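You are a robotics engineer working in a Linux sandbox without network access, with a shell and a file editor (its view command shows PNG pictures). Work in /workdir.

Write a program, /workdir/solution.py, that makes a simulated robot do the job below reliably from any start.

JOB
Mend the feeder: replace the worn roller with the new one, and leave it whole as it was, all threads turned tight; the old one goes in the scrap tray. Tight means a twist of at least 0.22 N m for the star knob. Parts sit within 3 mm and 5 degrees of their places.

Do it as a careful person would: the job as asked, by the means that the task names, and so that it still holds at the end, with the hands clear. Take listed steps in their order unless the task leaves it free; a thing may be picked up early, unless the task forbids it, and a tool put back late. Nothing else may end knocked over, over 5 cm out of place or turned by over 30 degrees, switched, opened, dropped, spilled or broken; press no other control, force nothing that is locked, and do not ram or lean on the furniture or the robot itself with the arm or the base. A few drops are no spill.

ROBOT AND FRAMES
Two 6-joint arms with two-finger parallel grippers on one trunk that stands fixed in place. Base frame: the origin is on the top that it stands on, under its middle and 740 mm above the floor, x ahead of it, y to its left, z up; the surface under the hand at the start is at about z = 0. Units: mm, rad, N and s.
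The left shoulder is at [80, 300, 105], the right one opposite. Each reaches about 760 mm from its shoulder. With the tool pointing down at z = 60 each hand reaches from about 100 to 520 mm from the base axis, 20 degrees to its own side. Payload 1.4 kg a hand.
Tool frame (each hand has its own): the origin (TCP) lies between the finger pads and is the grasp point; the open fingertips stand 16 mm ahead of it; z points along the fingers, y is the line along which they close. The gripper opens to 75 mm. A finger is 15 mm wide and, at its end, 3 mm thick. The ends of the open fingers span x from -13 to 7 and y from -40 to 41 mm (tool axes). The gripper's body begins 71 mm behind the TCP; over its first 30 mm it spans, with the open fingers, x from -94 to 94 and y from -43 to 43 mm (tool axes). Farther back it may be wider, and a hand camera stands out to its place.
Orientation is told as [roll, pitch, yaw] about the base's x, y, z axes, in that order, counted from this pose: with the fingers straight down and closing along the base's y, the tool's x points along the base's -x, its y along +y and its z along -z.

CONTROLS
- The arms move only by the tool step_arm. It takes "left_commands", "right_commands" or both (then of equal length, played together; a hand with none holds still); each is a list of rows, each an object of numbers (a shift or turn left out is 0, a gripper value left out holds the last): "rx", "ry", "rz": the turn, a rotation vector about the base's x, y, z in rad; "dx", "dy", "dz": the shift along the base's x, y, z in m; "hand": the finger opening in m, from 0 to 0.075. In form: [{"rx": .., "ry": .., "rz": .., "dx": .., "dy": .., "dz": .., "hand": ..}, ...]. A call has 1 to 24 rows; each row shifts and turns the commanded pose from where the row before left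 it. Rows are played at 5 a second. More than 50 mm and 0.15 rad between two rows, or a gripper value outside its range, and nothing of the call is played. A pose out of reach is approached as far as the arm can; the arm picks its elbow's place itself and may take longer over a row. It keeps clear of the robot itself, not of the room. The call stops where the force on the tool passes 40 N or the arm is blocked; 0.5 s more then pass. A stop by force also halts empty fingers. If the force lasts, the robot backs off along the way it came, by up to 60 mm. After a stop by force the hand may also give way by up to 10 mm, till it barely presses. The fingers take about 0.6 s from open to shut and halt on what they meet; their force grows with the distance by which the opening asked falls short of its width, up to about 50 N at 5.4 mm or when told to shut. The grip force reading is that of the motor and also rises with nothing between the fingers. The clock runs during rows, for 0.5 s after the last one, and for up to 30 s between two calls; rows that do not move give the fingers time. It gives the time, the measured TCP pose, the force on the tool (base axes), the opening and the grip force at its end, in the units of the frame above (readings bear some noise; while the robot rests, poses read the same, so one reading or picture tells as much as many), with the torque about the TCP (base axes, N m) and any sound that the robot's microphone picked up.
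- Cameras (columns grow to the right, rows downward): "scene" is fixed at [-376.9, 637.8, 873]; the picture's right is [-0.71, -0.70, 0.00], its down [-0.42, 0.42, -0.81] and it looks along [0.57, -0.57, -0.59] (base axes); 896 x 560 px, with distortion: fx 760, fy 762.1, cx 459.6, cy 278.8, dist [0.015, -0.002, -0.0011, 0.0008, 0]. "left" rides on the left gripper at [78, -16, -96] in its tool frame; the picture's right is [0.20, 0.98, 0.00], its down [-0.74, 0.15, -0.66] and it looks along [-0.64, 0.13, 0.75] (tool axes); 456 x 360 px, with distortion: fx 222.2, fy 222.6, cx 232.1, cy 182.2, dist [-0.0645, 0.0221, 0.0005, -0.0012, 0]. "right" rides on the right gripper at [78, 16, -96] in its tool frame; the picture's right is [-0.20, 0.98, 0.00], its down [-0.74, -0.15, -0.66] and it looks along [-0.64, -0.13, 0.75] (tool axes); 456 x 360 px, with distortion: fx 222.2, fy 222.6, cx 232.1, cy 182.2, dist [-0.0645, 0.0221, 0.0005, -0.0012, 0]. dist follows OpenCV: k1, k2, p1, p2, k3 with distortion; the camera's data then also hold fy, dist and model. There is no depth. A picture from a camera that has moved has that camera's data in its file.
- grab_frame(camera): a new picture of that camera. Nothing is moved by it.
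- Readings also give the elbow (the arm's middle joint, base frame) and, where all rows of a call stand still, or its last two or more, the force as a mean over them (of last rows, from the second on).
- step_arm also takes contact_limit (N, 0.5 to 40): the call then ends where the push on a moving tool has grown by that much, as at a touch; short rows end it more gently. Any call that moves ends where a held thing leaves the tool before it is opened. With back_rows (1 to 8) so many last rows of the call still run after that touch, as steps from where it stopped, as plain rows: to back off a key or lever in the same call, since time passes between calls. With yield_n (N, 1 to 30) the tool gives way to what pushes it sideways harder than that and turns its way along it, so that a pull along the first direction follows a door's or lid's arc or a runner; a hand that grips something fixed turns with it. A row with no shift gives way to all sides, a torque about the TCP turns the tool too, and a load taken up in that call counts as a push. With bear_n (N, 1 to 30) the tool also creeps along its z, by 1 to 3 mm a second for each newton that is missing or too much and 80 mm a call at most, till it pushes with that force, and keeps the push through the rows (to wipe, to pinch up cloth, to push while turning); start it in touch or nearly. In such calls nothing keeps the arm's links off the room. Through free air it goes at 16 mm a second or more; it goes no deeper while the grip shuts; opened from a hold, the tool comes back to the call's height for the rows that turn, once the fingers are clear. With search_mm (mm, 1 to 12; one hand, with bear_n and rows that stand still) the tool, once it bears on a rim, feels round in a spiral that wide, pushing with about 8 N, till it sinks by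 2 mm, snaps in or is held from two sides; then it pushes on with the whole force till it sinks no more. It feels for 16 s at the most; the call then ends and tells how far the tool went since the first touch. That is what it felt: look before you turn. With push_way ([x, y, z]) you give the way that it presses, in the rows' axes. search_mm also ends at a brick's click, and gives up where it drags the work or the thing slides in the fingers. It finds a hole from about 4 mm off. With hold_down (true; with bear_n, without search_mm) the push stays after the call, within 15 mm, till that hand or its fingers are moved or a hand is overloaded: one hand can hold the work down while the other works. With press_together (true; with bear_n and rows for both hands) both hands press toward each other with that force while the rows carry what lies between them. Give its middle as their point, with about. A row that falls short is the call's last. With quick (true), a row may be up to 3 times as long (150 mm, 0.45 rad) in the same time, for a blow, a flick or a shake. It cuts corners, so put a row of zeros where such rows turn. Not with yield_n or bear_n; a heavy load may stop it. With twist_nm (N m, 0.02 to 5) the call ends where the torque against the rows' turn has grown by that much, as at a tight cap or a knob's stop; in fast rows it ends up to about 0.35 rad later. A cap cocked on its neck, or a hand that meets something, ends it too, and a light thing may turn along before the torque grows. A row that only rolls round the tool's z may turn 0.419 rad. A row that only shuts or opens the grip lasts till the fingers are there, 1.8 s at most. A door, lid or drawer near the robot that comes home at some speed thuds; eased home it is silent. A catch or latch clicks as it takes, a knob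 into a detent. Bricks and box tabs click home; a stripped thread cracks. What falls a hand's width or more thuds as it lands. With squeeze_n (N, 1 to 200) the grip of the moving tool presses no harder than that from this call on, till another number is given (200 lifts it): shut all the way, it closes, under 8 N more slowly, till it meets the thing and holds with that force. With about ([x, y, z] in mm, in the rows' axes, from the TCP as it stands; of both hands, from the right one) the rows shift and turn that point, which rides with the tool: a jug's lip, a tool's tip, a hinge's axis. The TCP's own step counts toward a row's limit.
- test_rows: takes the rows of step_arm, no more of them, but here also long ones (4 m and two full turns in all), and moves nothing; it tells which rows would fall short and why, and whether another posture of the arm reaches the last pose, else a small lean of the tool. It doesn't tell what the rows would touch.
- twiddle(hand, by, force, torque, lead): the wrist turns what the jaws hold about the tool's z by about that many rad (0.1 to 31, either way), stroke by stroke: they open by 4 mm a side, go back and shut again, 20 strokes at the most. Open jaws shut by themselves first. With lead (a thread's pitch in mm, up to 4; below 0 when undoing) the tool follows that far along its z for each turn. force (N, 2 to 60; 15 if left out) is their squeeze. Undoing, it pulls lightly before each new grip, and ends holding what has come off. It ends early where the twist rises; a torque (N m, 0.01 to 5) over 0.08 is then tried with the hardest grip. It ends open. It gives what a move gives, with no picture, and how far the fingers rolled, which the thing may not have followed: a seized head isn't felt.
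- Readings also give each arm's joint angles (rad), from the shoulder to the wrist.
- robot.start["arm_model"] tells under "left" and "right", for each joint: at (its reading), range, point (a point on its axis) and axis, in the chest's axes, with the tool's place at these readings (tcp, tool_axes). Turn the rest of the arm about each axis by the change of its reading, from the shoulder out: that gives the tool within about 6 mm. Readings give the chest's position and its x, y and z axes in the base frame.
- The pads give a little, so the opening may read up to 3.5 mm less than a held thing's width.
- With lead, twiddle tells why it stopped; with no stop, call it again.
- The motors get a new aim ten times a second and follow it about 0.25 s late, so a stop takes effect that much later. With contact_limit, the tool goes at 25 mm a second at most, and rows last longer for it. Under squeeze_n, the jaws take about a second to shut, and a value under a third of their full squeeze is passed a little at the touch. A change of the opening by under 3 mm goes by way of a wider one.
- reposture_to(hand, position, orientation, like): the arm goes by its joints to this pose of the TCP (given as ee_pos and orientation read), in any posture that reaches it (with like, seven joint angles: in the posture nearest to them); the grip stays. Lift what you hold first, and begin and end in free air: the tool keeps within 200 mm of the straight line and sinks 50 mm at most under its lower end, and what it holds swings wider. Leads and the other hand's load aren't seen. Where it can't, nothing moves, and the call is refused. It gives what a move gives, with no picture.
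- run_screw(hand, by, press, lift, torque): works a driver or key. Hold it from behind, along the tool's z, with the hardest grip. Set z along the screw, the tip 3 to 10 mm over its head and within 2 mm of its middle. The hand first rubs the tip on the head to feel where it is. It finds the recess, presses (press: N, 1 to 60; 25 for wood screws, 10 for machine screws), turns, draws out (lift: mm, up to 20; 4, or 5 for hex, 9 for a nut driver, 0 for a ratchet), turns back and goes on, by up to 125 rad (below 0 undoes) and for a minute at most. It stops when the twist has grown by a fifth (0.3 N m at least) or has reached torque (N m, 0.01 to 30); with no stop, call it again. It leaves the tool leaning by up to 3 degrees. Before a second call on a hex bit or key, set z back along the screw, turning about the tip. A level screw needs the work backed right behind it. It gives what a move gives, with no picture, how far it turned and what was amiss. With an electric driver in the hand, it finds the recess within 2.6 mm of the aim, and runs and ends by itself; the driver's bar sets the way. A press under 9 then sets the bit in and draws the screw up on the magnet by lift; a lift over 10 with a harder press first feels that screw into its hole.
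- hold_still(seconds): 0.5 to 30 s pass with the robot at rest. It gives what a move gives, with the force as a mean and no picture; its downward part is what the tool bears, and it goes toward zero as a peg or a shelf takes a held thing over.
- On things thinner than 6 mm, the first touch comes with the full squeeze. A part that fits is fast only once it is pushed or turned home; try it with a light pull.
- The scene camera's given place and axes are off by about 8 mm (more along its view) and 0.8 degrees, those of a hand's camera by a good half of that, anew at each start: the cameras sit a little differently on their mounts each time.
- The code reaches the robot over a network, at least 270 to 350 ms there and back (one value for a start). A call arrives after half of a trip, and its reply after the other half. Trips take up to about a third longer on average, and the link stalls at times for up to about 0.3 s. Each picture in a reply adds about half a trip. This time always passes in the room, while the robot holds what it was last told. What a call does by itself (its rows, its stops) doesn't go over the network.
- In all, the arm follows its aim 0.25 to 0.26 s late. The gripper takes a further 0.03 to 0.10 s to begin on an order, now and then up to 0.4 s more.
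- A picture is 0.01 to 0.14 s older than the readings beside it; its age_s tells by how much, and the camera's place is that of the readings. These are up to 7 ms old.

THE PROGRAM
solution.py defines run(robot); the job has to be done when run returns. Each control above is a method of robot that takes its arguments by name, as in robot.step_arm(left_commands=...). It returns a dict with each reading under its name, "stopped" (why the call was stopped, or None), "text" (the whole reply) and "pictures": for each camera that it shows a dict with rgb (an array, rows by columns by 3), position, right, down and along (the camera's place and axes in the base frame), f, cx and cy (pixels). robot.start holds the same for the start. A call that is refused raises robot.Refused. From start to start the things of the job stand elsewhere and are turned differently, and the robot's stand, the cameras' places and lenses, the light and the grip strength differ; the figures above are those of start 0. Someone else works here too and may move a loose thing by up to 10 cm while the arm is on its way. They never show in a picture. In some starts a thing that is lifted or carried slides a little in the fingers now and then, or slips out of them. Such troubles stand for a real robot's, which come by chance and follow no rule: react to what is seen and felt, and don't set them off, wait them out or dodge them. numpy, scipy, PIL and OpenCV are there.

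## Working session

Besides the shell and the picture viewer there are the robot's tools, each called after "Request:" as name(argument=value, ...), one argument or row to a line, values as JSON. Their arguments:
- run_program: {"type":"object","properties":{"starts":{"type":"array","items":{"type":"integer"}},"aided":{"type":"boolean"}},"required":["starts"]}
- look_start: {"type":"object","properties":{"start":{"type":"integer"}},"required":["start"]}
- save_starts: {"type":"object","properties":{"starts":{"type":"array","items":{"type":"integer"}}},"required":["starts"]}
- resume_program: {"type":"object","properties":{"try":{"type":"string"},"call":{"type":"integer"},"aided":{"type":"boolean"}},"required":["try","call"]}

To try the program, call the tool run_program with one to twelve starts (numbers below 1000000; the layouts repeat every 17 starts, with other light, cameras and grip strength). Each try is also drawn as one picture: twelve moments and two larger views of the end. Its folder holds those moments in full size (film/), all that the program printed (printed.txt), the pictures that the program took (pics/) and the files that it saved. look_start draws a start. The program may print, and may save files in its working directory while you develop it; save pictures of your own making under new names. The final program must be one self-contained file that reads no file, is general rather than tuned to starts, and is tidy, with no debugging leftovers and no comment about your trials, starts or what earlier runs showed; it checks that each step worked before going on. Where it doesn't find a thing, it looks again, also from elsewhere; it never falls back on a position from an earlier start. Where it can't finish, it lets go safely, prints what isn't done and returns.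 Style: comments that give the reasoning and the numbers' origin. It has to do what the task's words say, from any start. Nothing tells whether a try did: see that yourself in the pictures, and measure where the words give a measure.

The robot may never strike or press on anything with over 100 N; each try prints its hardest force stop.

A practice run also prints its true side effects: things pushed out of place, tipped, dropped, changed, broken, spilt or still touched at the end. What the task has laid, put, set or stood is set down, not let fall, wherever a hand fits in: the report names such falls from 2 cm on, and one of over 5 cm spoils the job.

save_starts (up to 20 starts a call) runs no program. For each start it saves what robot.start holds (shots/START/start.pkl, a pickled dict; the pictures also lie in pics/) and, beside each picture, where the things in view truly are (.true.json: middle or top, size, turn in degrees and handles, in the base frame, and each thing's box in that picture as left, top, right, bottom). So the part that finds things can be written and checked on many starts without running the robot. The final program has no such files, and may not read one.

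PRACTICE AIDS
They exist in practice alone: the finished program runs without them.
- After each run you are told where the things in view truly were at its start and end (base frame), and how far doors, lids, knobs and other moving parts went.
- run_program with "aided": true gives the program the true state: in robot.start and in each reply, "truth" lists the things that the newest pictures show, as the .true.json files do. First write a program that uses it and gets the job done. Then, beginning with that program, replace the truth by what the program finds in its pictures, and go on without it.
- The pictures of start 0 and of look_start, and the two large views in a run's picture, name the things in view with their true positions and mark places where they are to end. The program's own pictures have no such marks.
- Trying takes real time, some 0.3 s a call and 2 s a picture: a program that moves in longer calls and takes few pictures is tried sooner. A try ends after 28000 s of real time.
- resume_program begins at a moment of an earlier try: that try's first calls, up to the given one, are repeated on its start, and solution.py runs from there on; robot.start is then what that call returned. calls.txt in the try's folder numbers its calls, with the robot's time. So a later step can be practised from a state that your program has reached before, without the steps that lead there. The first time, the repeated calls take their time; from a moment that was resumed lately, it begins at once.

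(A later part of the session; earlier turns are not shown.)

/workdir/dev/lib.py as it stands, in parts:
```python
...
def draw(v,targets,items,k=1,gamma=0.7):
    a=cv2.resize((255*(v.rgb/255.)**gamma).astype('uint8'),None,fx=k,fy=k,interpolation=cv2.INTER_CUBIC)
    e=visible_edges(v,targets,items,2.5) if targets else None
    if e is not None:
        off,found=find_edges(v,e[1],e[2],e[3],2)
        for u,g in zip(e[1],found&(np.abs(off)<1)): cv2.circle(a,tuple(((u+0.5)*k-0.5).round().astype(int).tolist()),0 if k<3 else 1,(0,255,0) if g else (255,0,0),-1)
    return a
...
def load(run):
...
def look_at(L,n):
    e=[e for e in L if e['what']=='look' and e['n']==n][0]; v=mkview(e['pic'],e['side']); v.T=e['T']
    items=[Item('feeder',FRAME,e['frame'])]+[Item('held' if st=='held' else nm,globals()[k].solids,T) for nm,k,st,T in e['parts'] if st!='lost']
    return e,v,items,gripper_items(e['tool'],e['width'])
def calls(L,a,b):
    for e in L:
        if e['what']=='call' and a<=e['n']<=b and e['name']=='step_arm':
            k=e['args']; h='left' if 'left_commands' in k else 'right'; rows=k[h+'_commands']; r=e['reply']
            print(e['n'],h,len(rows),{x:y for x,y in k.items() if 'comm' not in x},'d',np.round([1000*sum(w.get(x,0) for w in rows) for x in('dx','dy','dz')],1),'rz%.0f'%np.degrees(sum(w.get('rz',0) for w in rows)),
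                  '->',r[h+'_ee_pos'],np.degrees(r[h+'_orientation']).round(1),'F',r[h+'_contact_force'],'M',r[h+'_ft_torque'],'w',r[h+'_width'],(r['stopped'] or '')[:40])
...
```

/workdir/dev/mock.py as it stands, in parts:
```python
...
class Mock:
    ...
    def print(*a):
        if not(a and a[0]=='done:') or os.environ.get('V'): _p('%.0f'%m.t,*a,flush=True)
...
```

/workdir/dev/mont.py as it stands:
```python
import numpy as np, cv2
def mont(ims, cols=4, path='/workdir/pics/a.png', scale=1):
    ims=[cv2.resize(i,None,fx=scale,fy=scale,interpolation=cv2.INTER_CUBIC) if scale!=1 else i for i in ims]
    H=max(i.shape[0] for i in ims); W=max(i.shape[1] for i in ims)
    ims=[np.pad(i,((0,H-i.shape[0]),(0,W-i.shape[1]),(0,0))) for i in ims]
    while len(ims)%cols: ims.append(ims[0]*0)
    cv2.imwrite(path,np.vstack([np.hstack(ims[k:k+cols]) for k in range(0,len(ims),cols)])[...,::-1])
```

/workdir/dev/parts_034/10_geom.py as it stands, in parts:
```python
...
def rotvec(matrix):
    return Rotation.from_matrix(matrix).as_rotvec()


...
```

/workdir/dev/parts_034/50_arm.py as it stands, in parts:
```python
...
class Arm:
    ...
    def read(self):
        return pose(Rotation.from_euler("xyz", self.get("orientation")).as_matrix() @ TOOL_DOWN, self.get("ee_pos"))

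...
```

Request:
run_program(
  starts=[42,43,44,45,46,47],
)

```text
start 42: the program ran to its end; ended at 685 s after 264 calls; force stops 0; side effects: none; picture: runs/034_start42/film.png
truly, at the start (base frame, mm): rubber roller middle [320.0, 360.0, 43.0], turned -90.0 degrees; brass collar middle [320.0, 360.0, 73.0], turned -90.0 degrees; new roller middle [211.0, 426.0, 21.0], turned 131.0 degrees; brass collar middle [320.0, 300.0, 73.0], turned -90.0 degrees; rubber roller middle [320.0, 240.0, 43.0], turned -90.0 degrees; brass collar middle [320.0, 240.0, 73.0], turned -90.0 degrees; bridge bar middle [320.0, 300.0, 90.0], turned -90.0 degrees; star knob middle [320.0, 415.0, 110.0], turned -90.0 degrees; star knob middle [320.0, 185.0, 110.0], turned -90.0 degrees; worn roller middle [320.0, 300.0, 43.0], turned -90.0 degrees; leaflet middle [516.0, 328.0, 133.0], turned -73.0 degrees; edge band roll middle [650.0, -200.0, 11.0], turned -65.0 degrees; scrap tray middle [223.0, 20.0, 18.0], turned -50.0 degrees
truly, at the end (base frame, mm): rubber roller middle [320.0, 360.0, 43.0], turned -90.0 degrees; brass collar middle [320.0, 360.0, 73.0], turned -90.0 degrees; new roller middle [320.0, 300.0, 43.0], turned -8.0 degrees; brass collar middle [320.0, 300.0, 73.0], turned -137.0 degrees; rubber roller middle [320.0, 240.0, 43.0], turned -90.0 degrees; brass collar middle [320.0, 240.0, 73.0], turned -90.0 degrees; bridge bar middle [320.0, 300.0, 90.0], turned -90.0 degrees; star knob middle [320.0, 415.0, 110.0], turned -38.0 degrees; star knob middle [320.0, 185.0, 110.0], turned -25.0 degrees; leaflet middle [518.0, 327.0, 133.0], turned -73.0 degrees
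137 #47 done: take off the left knob
249 #80 done: take off the right knob
279 #97 done: take off the bar
307 #114 done: take off the collar
340 #130 done: put the worn roller in the scrap tray
374 #148 done: put on the new roller
405 #168 done: put on the collar
438 #189 done: put on the bar
560 #227 done: put on the right knob
681 #263 done: put on the left knob
685 #264 END real 1001 cpu 38

start 43: the program ran to its end; ended at 737 s after 294 calls; force stops 0; side effects: none; picture: runs/034_start43/film.png
truly, at the start (base frame, mm): rubber roller middle [320.0, 360.0, 43.0], turned -90.0 degrees; brass collar middle [320.0, 360.0, 73.0], turned -90.0 degrees; brass collar middle [320.0, 300.0, 73.0], turned -90.0 degrees; rubber roller middle [320.0, 240.0, 43.0], turned -90.0 degrees; brass collar middle [320.0, 240.0, 73.0], turned -90.0 degrees; bridge bar middle [320.0, 300.0, 90.0], turned -90.0 degrees; star knob middle [320.0, 415.0, 110.0], turned -90.0 degrees; star knob middle [320.0, 185.0, 110.0], turned -90.0 degrees; worn roller middle [320.0, 300.0, 43.0], turned -90.0 degrees; scrap tray top [155.0, 48.0, 4.0], turned -67.0 degrees; leaflet middle [620.0, 294.0, 133.0], turned -93.0 degrees; edge band roll middle [650.0, -200.0, 11.0], turned -65.0 degrees; scrap tray middle [155.0, 48.0, 18.0], turned -67.0 degrees
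truly, at the end (base frame, mm): rubber roller middle [320.0, 360.0, 43.0], turned -90.0 degrees; brass collar middle [320.0, 360.0, 73.0], turned -90.0 degrees; new roller middle [320.0, 300.0, 43.0], turned 169.0 degrees; brass collar middle [320.0, 300.0, 73.0], turned -89.0 degrees; rubber roller middle [320.0, 240.0, 43.0], turned -90.0 degrees; brass collar middle [320.0, 240.0, 73.0], turned -90.0 degrees; bridge bar middle [320.0, 300.0, 90.0], turned -90.0 degrees; star knob middle [320.0, 415.0, 110.0], turned -39.0 degrees; star knob middle [320.0, 185.0, 110.0], turned -86.0 degrees; worn roller middle [153.0, 52.0, 25.0], turned 120.0 degrees; scrap tray top [155.0, 48.0, 4.0], turned -67.0 degrees
139 #46 done: take off the left knob
246 #77 done: take off the right knob
275 #94 done: take off the bar
303 #112 done: take off the collar
336 #129 done: put the worn roller in the scrap tray
374 #151 done: put on the new roller
402 #168 done: put on the collar
440 #188 the bar has turned in the fingers
484 #215 done: put on the bar
607 #253 done: put on the right knob
733 #293 done: put on the left knob
737 #294 END real 1093 cpu 42

start 44: the program ran to its end; ended at 754 s after 318 calls; force stops 0; side effects: none; picture: runs/034_start44/film.png
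truly, at the start (base frame, mm): rubber roller middle [370.0, 110.0, 43.0], turned -90.0 degrees; brass collar middle [370.0, 110.0, 73.0], turned -90.0 degrees; new roller middle [354.0, 341.0, 21.0], turned 130.0 degrees; brass collar middle [370.0, 50.0, 73.0], turned -90.0 degrees; rubber roller middle [370.0, -10.0, 43.0], turned -90.0 degrees; brass collar middle [370.0, -10.0, 73.0], turned -90.0 degrees; bridge bar middle [370.0, 50.0, 90.0], turned -90.0 degrees; star knob middle [370.0, 165.0, 110.0], turned -90.0 degrees; star knob middle [370.0, -65.0, 110.0], turned -90.0 degrees; worn roller middle [370.0, 50.0, 43.0], turned -90.0 degrees; scrap tray middle [209.0, -226.0, 18.0], turned -54.0 degrees; leaflet middle [623.0, 18.0, 133.0], turned -86.0 degrees; edge band roll middle [700.0, -450.0, 11.0], turned -65.0 degrees
truly, at the end (base frame, mm): rubber roller middle [370.0, 110.0, 43.0], turned -90.0 degrees; brass collar middle [370.0, 110.0, 73.0], turned -90.0 degrees; new roller middle [370.0, 50.0, 43.0], turned -155.0 degrees; brass collar middle [370.0, 50.0, 73.0], turned -60.0 degrees; rubber roller middle [370.0, -10.0, 43.0], turned -90.0 degrees; brass collar middle [370.0, -10.0, 73.0], turned -90.0 degrees; bridge bar middle [370.0, 51.0, 90.0], turned -90.0 degrees; star knob middle [370.0, 165.0, 110.0], turned -26.0 degrees; star knob middle [370.0, -65.0, 110.0], turned -27.0 degrees; scrap tray middle [210.0, -228.0, 18.0], turned -54.0 degrees
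138 #48 done: take off the left knob
269 #95 done: take off the right knob
303 #114 done: take off the bar
330 #132 done: take off the collar
365 #156 done: put the worn roller in the scrap tray
403 #179 done: put on the new roller
435 #200 done: put on the collar
466 #224 done: put on the bar
603 #270 done: put on the right knob
628 #280 the left knob was not where it had been
748 #317 done: put on the left knob
754 #318 END real 1129 cpu 55

start 45: the program ran to its end; ended at 676 s after 271 calls; force stops 0; side effects: none; picture: runs/034_start45/film.png
truly, at the start (base frame, mm): rubber roller middle [320.0, 260.0, 43.0], turned -90.0 degrees; brass collar middle [320.0, 260.0, 73.0], turned -90.0 degrees; new roller middle [255.0, 461.0, 21.0], turned -178.0 degrees; brass collar middle [320.0, 200.0, 73.0], turned -90.0 degrees; rubber roller middle [320.0, 140.0, 43.0], turned -90.0 degrees; brass collar middle [320.0, 140.0, 73.0], turned -90.0 degrees; bridge bar middle [320.0, 200.0, 90.0], turned -90.0 degrees; star knob middle [320.0, 315.0, 110.0], turned -90.0 degrees; star knob middle [320.0, 85.0, 110.0], turned -90.0 degrees; worn roller middle [320.0, 200.0, 43.0], turned -90.0 degrees; scrap tray top [275.0, -47.0, 4.0], turned -104.0 degrees; leaflet middle [597.0, 171.0, 133.0], turned -109.0 degrees; edge band roll middle [650.0, -300.0, 11.0], turned -65.0 degrees; scrap tray middle [275.0, -47.0, 18.0], turned -104.0 degrees
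truly, at the end (base frame, mm): rubber roller middle [320.0, 260.0, 43.0], turned -90.0 degrees; brass collar middle [320.0, 260.0, 73.0], turned -90.0 degrees; new roller middle [320.0, 200.0, 43.0], turned 46.0 degrees; brass collar middle [320.0, 200.0, 73.0], turned -90.0 degrees; rubber roller middle [320.0, 140.0, 43.0], turned -90.0 degrees; brass collar middle [320.0, 140.0, 73.0], turned -90.0 degrees; bridge bar middle [320.0, 201.0, 90.0], turned -90.0 degrees; star knob middle [320.0, 315.0, 110.0], turned -57.0 degrees; star knob middle [320.0, 85.0, 110.0], turned -43.0 degrees; worn roller middle [273.0, -44.0, 25.0], turned -75.0 degrees; scrap tray top [275.0, -47.0, 4.0], turned -104.0 degrees
138 #48 done: take off the left knob
245 #79 done: take off the right knob
273 #96 done: take off the bar
304 #116 done: take off the collar
333 #132 done: put the worn roller in the scrap tray
370 #152 done: put on the new roller
399 #171 done: put on the collar
437 #195 done: put on the bar
554 #234 done: put on the right knob
671 #270 done: put on the left knob
676 #271 END real 998 cpu 39

start 46: the program ran to its end; ended at 733 s after 300 calls; force stops 0; side effects: none; picture: runs/034_start46/film.png
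truly, at the start (base frame, mm): rubber roller middle [320.0, 310.0, 43.0], turned -90.0 degrees; brass collar middle [320.0, 310.0, 73.0], turned -90.0 degrees; new roller middle [201.0, 410.0, 21.0], turned 174.0 degrees; brass collar middle [320.0, 250.0, 73.0], turned -90.0 degrees; rubber roller middle [320.0, 190.0, 43.0], turned -90.0 degrees; brass collar middle [320.0, 190.0, 73.0], turned -90.0 degrees; bridge bar middle [320.0, 250.0, 90.0], turned -90.0 degrees; star knob middle [320.0, 365.0, 110.0], turned -90.0 degrees; star knob middle [320.0, 135.0, 110.0], turned -90.0 degrees; worn roller middle [320.0, 250.0, 43.0], turned -90.0 degrees; scrap tray top [319.0, -23.0, 4.0], turned -110.0 degrees; leaflet middle [618.0, 187.0, 133.0], turned -103.0 degrees; edge band roll middle [650.0, -250.0, 11.0], turned -65.0 degrees; scrap tray middle [319.0, -23.0, 18.0], turned -110.0 degrees
truly, at the end (base frame, mm): rubber roller middle [320.0, 310.0, 43.0], turned -90.0 degrees; brass collar middle [320.0, 310.0, 73.0], turned -90.0 degrees; new roller middle [320.0, 250.0, 43.0], turned 42.0 degrees; brass collar middle [320.0, 250.0, 73.0], turned -139.0 degrees; rubber roller middle [320.0, 190.0, 43.0], turned -90.0 degrees; brass collar middle [320.0, 190.0, 73.0], turned -90.0 degrees; bridge bar middle [319.0, 250.0, 90.0], turned -90.0 degrees; star knob middle [320.0, 365.0, 110.0], turned -47.0 degrees; star knob middle [320.0, 135.0, 110.0], turned -35.0 degrees; worn roller middle [317.0, -21.0, 25.0], turned -60.0 degrees; scrap tray top [319.0, -23.0, 4.0], turned -110.0 degrees
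132 #45 done: take off the left knob
241 #77 done: take off the right knob
255 #85 the bar slipped out of the fingers
302 #110 done: take off the bar
332 #130 done: take off the collar
361 #146 done: put the worn roller in the scrap tray
397 #166 done: put on the new roller
408 #173 the fingers closed to 0 mm on the collar
450 #199 done: put on the collar
483 #217 done: put on the bar
608 #261 done: put on the right knob
728 #299 done: put on the left knob
732 #300 END real 1038 cpu 46

start 47: the program ran to its end; ended at 677 s after 265 calls; force stops 0; side effects: none; picture: runs/034_start47/film.png
truly, at the start (base frame, mm): rubber roller middle [370.0, 210.0, 43.0], turned -90.0 degrees; brass collar middle [370.0, 210.0, 73.0], turned -90.0 degrees; new roller middle [215.0, 49.0, 21.0], turned 145.0 degrees; brass collar middle [370.0, 150.0, 73.0], turned -90.0 degrees; rubber roller middle [370.0, 90.0, 43.0], turned -90.0 degrees; bridge bar middle [370.0, 150.0, 90.0], turned -90.0 degrees; star knob middle [370.0, 265.0, 110.0], turned -90.0 degrees; star knob middle [370.0, 35.0, 110.0], turned -90.0 degrees; worn roller middle [370.0, 150.0, 43.0], turned -90.0 degrees; scrap tray top [223.0, -136.0, 4.0], turned -71.0 degrees; leaflet middle [594.0, 168.0, 133.0], turned -86.0 degrees; scrap tray middle [223.0, -136.0, 18.0], turned -71.0 degrees; edge band roll middle [700.0, -350.0, 11.0], turned -65.0 degrees
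truly, at the end (base frame, mm): rubber roller middle [370.0, 210.0, 43.0], turned -90.0 degrees; brass collar middle [370.0, 210.0, 73.0], turned -90.0 degrees; new roller middle [370.0, 150.0, 43.0], turned 114.0 degrees; brass collar middle [370.0, 150.0, 73.0], turned -47.0 degrees; rubber roller middle [370.0, 90.0, 43.0], turned -90.0 degrees; brass collar middle [370.0, 90.0, 73.0], turned -90.0 degrees; bridge bar middle [369.0, 151.0, 90.0], turned -90.0 degrees; star knob middle [370.0, 265.0, 110.0], turned -7.0 degrees; star knob middle [370.0, 35.0, 110.0], turned -136.0 degrees; worn roller middle [219.0, -136.0, 25.0], turned -15.0 degrees; scrap tray top [223.0, -136.0, 4.0], turned -71.0 degrees; scrap tray middle [223.0, -136.0, 18.0], turned -71.0 degrees
149 #47 done: take off the left knob
256 #77 done: take off the right knob
283 #96 done: take off the bar
308 #113 done: take off the collar
340 #130 done: put the worn roller in the scrap tray
371 #150 done: put on the new roller
396 #167 done: put on the collar
428 #188 done: put on the bar
550 #226 done: put on the right knob
672 #264 done: put on the left knob
677 #265 END real 946 cpu 50
```

```bash
cd /workdir/dev; awk '{split($2,a,"#"); if (a[2]>=77 && a[2]<=110 || a[2]>=166 && a[2]<=190) print}' ../runs/034_start46/trace.txt | cut -c1-190; echo; awk '{split($2,a,"#"); if (a[2]>=168 && a[2]<=215) print}' ../runs/034_start43/trace.txt | cut -c1-190; python3 - <<'EOF'
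exec(open('lib.py').read())
L=load('034_start46'); ims=[]
for e in L:
    if e['what']=='look' and (80<=e['n']<=95 or 166<=e['n']<=180):
        _,v,items,rob=look_at(L,e['n']); a=draw(v,[i for i in items if i.name in('bar','collar','held')],items+rob); cv2.putText(a,str(e['n']),(5,20),0,0.7,(255,255,0),2); ims.append(a)
mont(ims[:12],4)
EOF
```

```text
241 #77      look left fixed 0.85/252 moved [ 0.2 -0.4 -0.4] [ 0.  -0.1 -0. ]
241 #77    track left right knob -> True  
241 #77    put left <[225.0, 75.0, 0.0] y-45 t0> -> None  
241 #77 done: take off the right knob
241 #77   STATE 2 call 77
241 #77    plan bar _ _ None -> (left,<[0.0, 0.0, 19.0] y180 t0>)  
245 #79      look left fixed 0.99/430 moved [-0.8 -0.9  0.4] [-0.1 -0.1 -0.1]
247 #81      look left fixed 0.99/427 moved [ 0.2 -0.3  0.4] [-0.1 -0.  -0.1]
255 #85    STOP stopped in row 2 (left hand): the held thing left the tool; the commanded pose is now the measured one
255 #85 the bar slipped out of the fingers
261 #89      look left fixed 0.63/285 moved [ 0.5 -0.3  0.1] [-0.  -0.  -0.3]
261 #89    locate bar _ 0.10 -> True  2.0s
266 #91      look left fixed 0.99/390 moved [ 1.  -0.1  0.3] [-0.   0.3 -0.2]
271 #93      look left fixed 0.99/394 moved [1.2 0.7 0.7] [-0.1  0.2  0.1]
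271 #93    locate bar _ 0.28 -> True  3.3s
271 #93    inspect bar -> True  4.0s
271 #93    search bar -> None  6.4s
271 #93    plan bar _ _ None -> (left,<[0.0, 0.0, 19.0] y180 t0>)  
277 #95      look left fixed 0.98/426 moved [0.2 0.9 0.1] [-0.1  0.2  0.1]
280 #97      look left fixed 0.98/423 moved [-0.2  0.2  0.5] [-0.1 -0.   0. ]
285 #101      look left fixed 0.98/182 moved [ 0.5 -0.6  1.6] [ 0.1 -0.3  0. ] held 0.90 [ 0.05  0.4  -0.74  0.01 -0.17 -0.05]
285 #101    take left bar <[0.0, 0.0, 19.0] y180 t0> -> None  
293 #103    carry left _ -> (_,<[120.0, 570.0, 0.0] y-90 t0>)  
293 #104      look left NOT FIXED 0.00/0 moved [0. 0. 0.] [0. 0. 0.] held 0.93 [-0.09  0.42 -0.62  0.01 -0.27 -0.01]
302 #110      look left NOT FIXED 0.00/0 moved [0. 0. 0.] [0. 0. 0.]
302 #110    track left bar -> True  
302 #110    put left <[120.0, 570.0, 0.0] y-90 t0> -> None  
302 #110 done: take off the bar
302 #110   STATE 3 call 110
397 #166    insert left -> None  
397 #166 done: put on the new roller
397 #166   STATE 6 call 166
397 #167    plan collar _ _ None -> (left,<[0.0, 0.0, 20.0] y-0 t0>)  
401 #169      look left fixed 0.94/387 moved [-0.2  0.1  0.3] [-0.  -0.2  0. ]
401 #169    track left collar -> True  
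405 #171      look left fixed 0.94/215 moved [ 0.2  0.4 -0.1] [-0.  -0.1  0.1]
408 #173 the fingers closed to 0 mm on the collar
413 #177      look left fixed 0.94/408 moved [-0.5 -0.6 -0.1] [-0.1  0.  -0.1]
413 #177    locate collar _ 0.10 -> True  
417 #179      look left fixed 0.96/300 moved [-0.1 -0.3  0.1] [ 0.1 -0.1 -0.1]
423 #181      look left fixed 0.96/467 moved [ 0.1 -0.1 -0.2] [-0.2 -0.1  0.2]
423 #181    locate collar _ 0.28 -> True  
423 #181    inspect collar -> True  
423 #181    search collar -> None  2.1s
423 #182    plan collar _ _ None -> (left,<[0.0, 0.0, 20.0] y-30 t0>)  
428 #184      look left fixed 0.84/278 moved [-0.1 -0.1 -0.5] [-0.  -0.2 -0.3]
428 #184    track left collar -> True  
432 #186      look left fixed 0.79/139 moved [ 0.   0.2 -0.2] [-0. -0.  0.]
437 #190      look left fixed 0.83/185 moved [ 0.6  0.8 -0.1] [ 0.  -0.1  0. ] held 1.00 [ 0.12  0.18 -0.02 -0.    0.   -0.  ]
437 #190    take left collar <[0.0, 0.0, 20.0] y-30 t0> -> None  

402 #168    insert left -> None  
402 #168 done: put on the collar
402 #168   STATE 7 call 168
402 #168    plan bar _ _ None -> (left,<[0.0, 0.0, 19.0] y-0 t0>)  
407 #170      look left NOT FIXED 0.97/30 moved [0. 0. 0.] [0. 0. 0.]
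407 #170    track left bar -> True  
411 #172      look left fixed 1.00/37 moved [ 0.4 -0.8 -0. ] [-0. -0. -0.]
418 #177      look left fixed 0.97/34 moved [-0.9  1.5 -0.1] [0.1 0.1 0.1] held 1.00 [ 0.79  0.71  0.15 -0.02 -0.33  0.15]
418 #177    take left bar <[0.0, 0.0, 19.0] y-0 t0> -> None  1.7s
422 #178    carry left _ -> (_,<[319.6, 300.9, 83.0] y90 t0>)  
422 #179      look left fixed 0.96/115 moved [-0.6  0.5  0.3] [0.  0.  0.3] held 0.80 [ 0.9   0.69 -0.01 -0.01 -0.23  0.1 ]
425 #182      look left fixed 0.89/102 moved [ 0.2 -0.6  0.1] [-0.1 -0.2 -0. ] held 0.81 [ 0.88  0.69  0.04 -0.01 -0.24  0.12]
425 #182    line_up left <[319.6, 300.9, 83.0] y90 t0> -> None  
428 #183    push_to left <[319.6, 300.9, 83.0] y90 t0> 101.50 2 -> True  
436 #185    feel_around left <[319.6, 300.9, 85.8] y90 t0> -> None  
437 #186    push_to left <[319.6, 300.9, 83.0] y90 t0> 83.00 6 -> False  
440 #188      look left fixed 0.96/105 moved [-0.5  0.6  0.2] [ 0. -0.  0.] held 0.53 [ 1.1   0.56  0.19 -0.01 -6.4   0.43]
440 #188 the bar has turned in the fingers
445 #189    carry left _ -> (_,<[210.0, 480.0, 0.0] y89 t0>)  
445 #190      look left fixed 1.00/46 moved [0.2 0.7 0.1] [ 0.2  0.  -0.1] held 0.98 [ 0.82  0.72  0.81 -0.03 -6.96  0.56]
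455 #196      look left fixed 1.00/42 moved [-0.2  0.6 -0.2] [0.1 0.1 0.1]
455 #196    track left bar -> True  
455 #196    put left <[210.0, 480.0, 0.0] y89 t0> -> None  
455 #196    plan bar _ _ None -> (left,<[0.0, 0.0, 19.0] y-0 t0>)  
457 #198      look left fixed 1.00/39 moved [-0.3 -0.8 -0.1] [-0. -0. -0.]
457 #198    track left bar -> True  
462 #200      look left fixed 1.00/37 moved [-0.3  0.1  0. ] [ 0. -0. -0.]
467 #204      look left fixed 1.00/34 moved [0.1 0.8 0.1] [ 0.  -0.   0.1] held 1.00 [-0.19  0.67  0.28 -0.02 -0.47  0.01]
467 #204    take left bar <[0.0, 0.0, 19.0] y-0 t0> -> None  
472 #205    carry left _ -> (_,<[319.6, 300.9, 83.0] y90 t0>)  
472 #206      look left fixed 0.89/98 moved [0.1 0.4 0.2] [ 0.  -0.1  0.2] held 0.80 [-0.09  0.62  0.1  -0.01 -0.37 -0.02]
477 #211      look left fixed 0.95/108 moved [-0.4  0.2  0.3] [ 0.  -0.1  0.1] held 0.79 [-0.03  0.61  0.03 -0.01 -0.32 -0.05]
477 #211    line_up left <[319.6, 300.9, 83.0] y90 t0> -> None  
479 #212    push_to left <[319.6, 300.9, 83.0] y90 t0> 101.50 2 -> True  
481 #213    push_to left <[319.6, 300.9, 83.0] y90 t0> 83.00 6 -> True  
484 #215    insert left -> None  
484 #215 done: put on the bar
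484 #215   STATE 8 call 215
484 #215    winder right knob -> W(left,0,90)  
484 #215    plan right knob _ _ _ -> (left,<[0.0, 0.0, 24.0] y-0 t0>)  
```

View /workdir/pics/a.png

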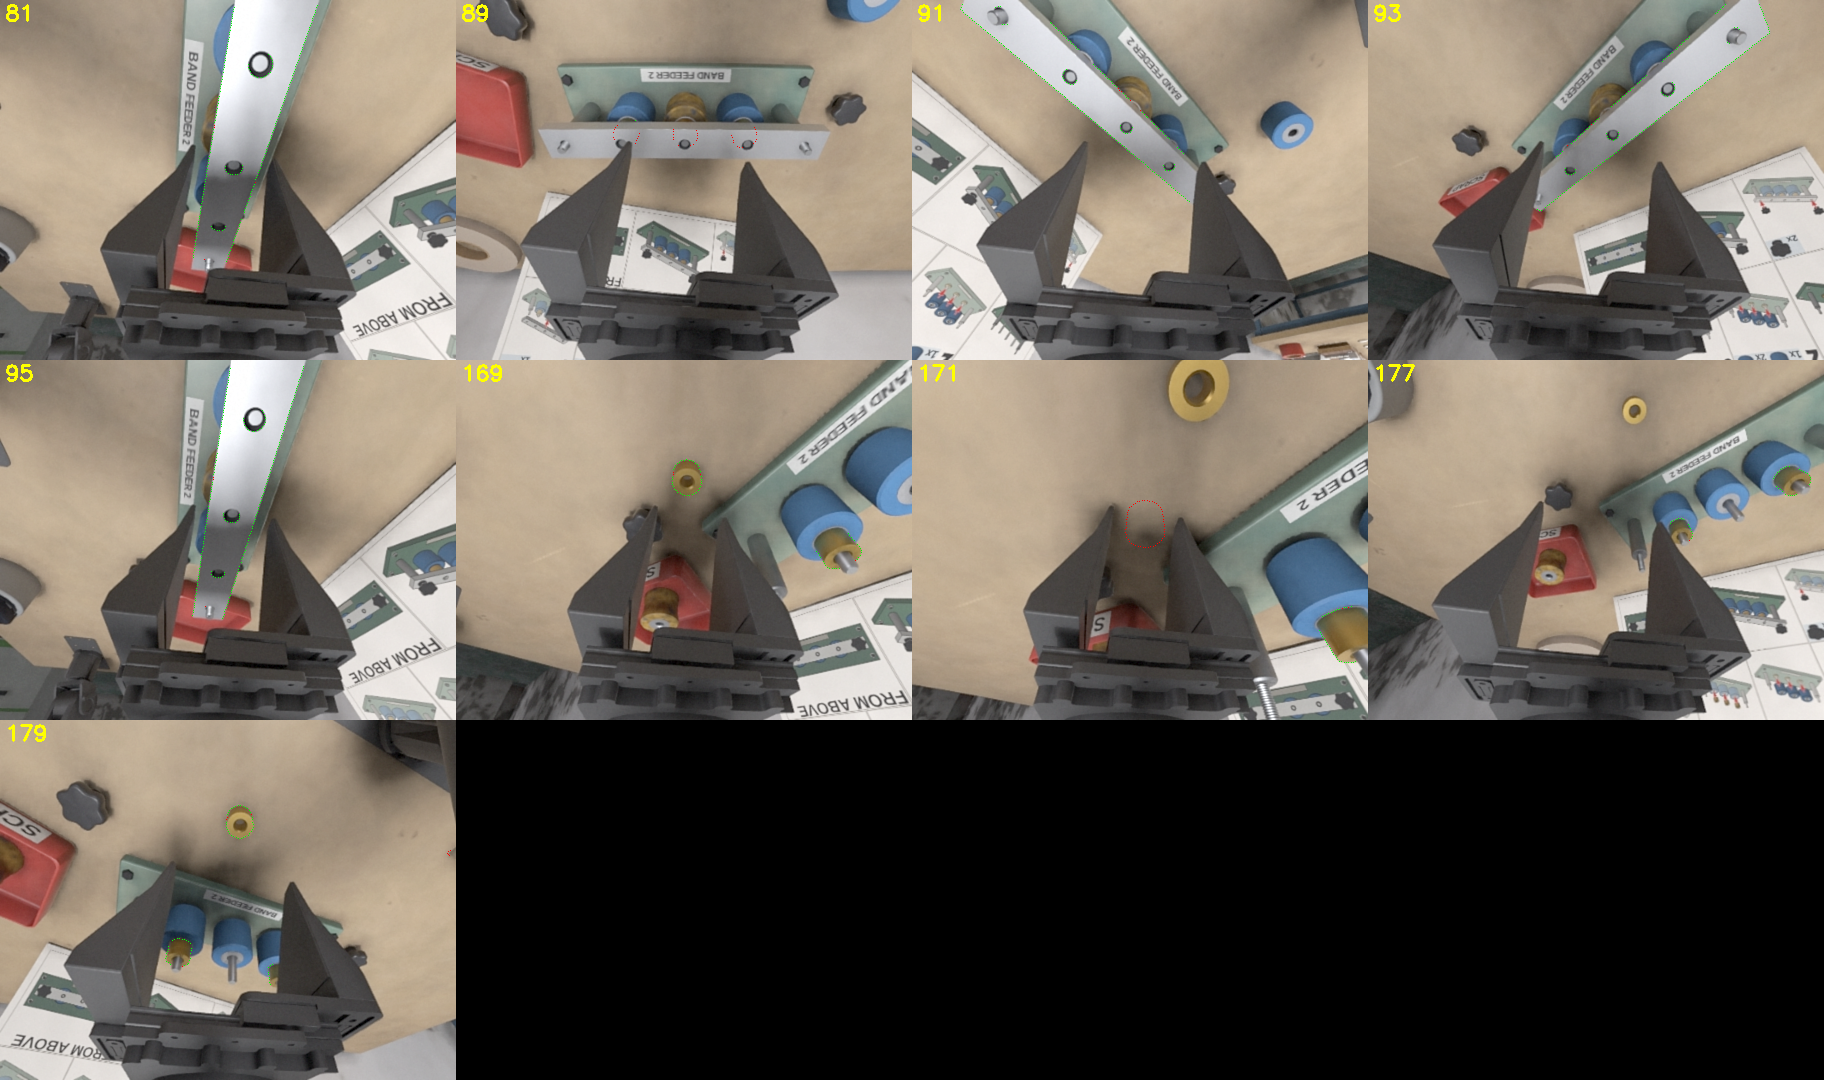

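```bash
cd /workdir/dev; python3 - <<'EOF'
exec(open('lib.py').read())
L=load('034_start43'); ims=[]; calls(L,178,189); calls(L,205,214)
for e in L:
    if e['what']=='look' and e['n'] in (179,182,188,206,211):
        _,v,items,rob=look_at(L,e['n']); a=draw(v,[i for i in items if i.name in('bar','held','feeder')],items+rob,2); cv2.putText(a,str(e['n']),(5,20),0,0.7,(255,255,0),2); ims.append(a)
        print(e['n'],[T[:3,3].round(1) for nm,k,st,T in e['parts'] if nm=='bar'],[np.degrees(rotvec(T[:3,:3]@e['frame'][:3,:3].T@rot(-np.pi/2*UP))).round(2) for nm,k,st,T in e['parts'] if nm=='bar'])
mont([ims[1],ims[2],ims[4]],2)
EOF
```

```text
178 left 13 {} d [ 109.1 -179.2   99.5] rz0 -> [318.7, 302.8, 134.8] [ 1.9 -0.5 88. ] F [5.1, 2.1, 0.1] M [0.0, 0.06, -0.02] w 31.8 
180 left 1 {} d [ 1.2 -3.2 -8.9] rz-0 -> [319.9, 298.5, 125.2] [ 1.7  0.  88. ] F [1.1, 1.1, -2.5] M [0.06, 0.09, -0.04] w 31.8 
181 left 1 {} d [1.7 2.7 4.4] rz-0 -> [320.0, 299.9, 127.3] [ 1.7  0.  88.2] F [-2.6, -1.7, -5.9] M [0.01, -0.05, 0.04] w 31.8 
183 left 3 {'contact_limit': 20} d [ -2.4  -0.1 -16.1] rz-0 -> [320.6, 300.9, 118.8] [ 1.2 -0.1 88. ] F [2.4, -1.6, 1.5] M [0.34, 0.02, 0.03] w 31.8 
184 left 5 {'contact_limit': 20} d [ -0.4   0.  -26.5] rz0 -> [320.1, 300.1, 111.0] [ 0.  -0.1 87.8] F [1.4, -0.5, 13.8] M [0.39, 0.11, -0.03] w 31.8 
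185 left 24 {} d [ 2.6 -1.  12.5] rz0 -> [320.2, 298.9, 111.3] [ 0.2  0.3 87.8] F [-2.7, 0.7, 3.2] M [0.15, -0.06, 0.0] w 31.8 
186 left 2 {'contact_limit': 20} d [ -2.6  -0.4 -12.5] rz0 -> [320.2, 298.5, 110.8] [-0.1  0.3 87.6] F [1.4, 2.7, 13.6] M [0.08, 0.11, -0.08] w 31.8 
187 left 3 {'contact_limit': 30} d [ 2.5 -1.4 46. ] rz-1 -> [319.7, 298.4, 130.4] [-0.2  0.2 87.4] F [1.6, 0.6, -3.8] M [-0.04, 0.03, -0.04] w 31.8 
189 left 11 {} d [-110.4  180.9  -60.2] rz1 -> [212.6, 478.3, 72.9] [ 1.3  7.5 88.1] F [0.3, -1.4, -3.9] M [0.03, 0.0, 0.05] w 31.8 
205 left 14 {} d [ 107.2 -181.8   99.3] rz1 -> [321.3, 301.3, 134.7] [ 1.7 -0.4 87.9] F [4.2, 1.7, -2.2] M [-0.02, -0.03, -0.02] w 31.8 
207 left 1 {} d [-2.  -2.4 -8.7] rz0 -> [317.0, 298.4, 125.5] [ 2.4 -0.1 88.3] F [-1.2, 0.9, -3.4] M [0.05, 0.02, -0.03] w 31.8 
208 left 1 {} d [2.  1.8 0.6] rz-0 -> [319.4, 299.8, 125.4] [ 1.6  0.3 87.7] F [1.7, -1.7, -2.4] M [0.04, 0.03, 0.03] w 31.8 
209 left 1 {} d [ 2.  -1.   4.1] rz0 -> [318.9, 298.0, 126.1] [ 1.7  0.2 88.3] F [-1.6, 0.5, -5.4] M [0.01, -0.03, 0.0] w 31.8 
210 left 1 {} d [ 0.5  2.2 -4.1] rz-0 -> [319.7, 298.6, 126.5] [ 1.7  0.1 88.1] F [-1.6, -1.0, -4.5] M [-0.02, 0.04, 0.0] w 31.8 
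212 left 3 {'contact_limit': 20} d [ -2.2  -0.1 -15.4] rz-0 -> [318.6, 298.6, 114.3] [ 2.   0.2 87.8] F [0.9, 0.4, -2.0] M [0.02, 0.04, 0.03] w 31.8 
213 left 5 {'contact_limit': 20} d [ -0.5   0.1 -22.5] rz0 -> [318.8, 298.7, 97.9] [ 1.8  0.2 87.8] F [2.1, 1.2, 5.9] M [0.1, 0.1, 0.02] w 31.8 
214 left 2 {} d [ 2.   0.1 13.2] rz-0 -> [318.5, 299.1, 98.4] [ 1.7  0.1 87.8] F [0.2, -0.6, -4.8] M [-0.02, 0.0, 0.05] w 31.8 
179 [array([318.1, 304.4, 119.4])] [array([0.56, 0.25, 0.06])]
182 [array([319.8, 300.6, 112. ])] [array([-0.02, -0.09,  0.12])]
188 [array([319.7, 300.3, 115.4])] [array([ 5.98, -2.08, -0.82])]
206 [array([321.5, 303.6, 119.2])] [array([ 0.57, -0.  , -0.02])]
211 [array([319.5, 300.8, 111.3])] [array([ 0.01, -0.09,  0.28])]
```

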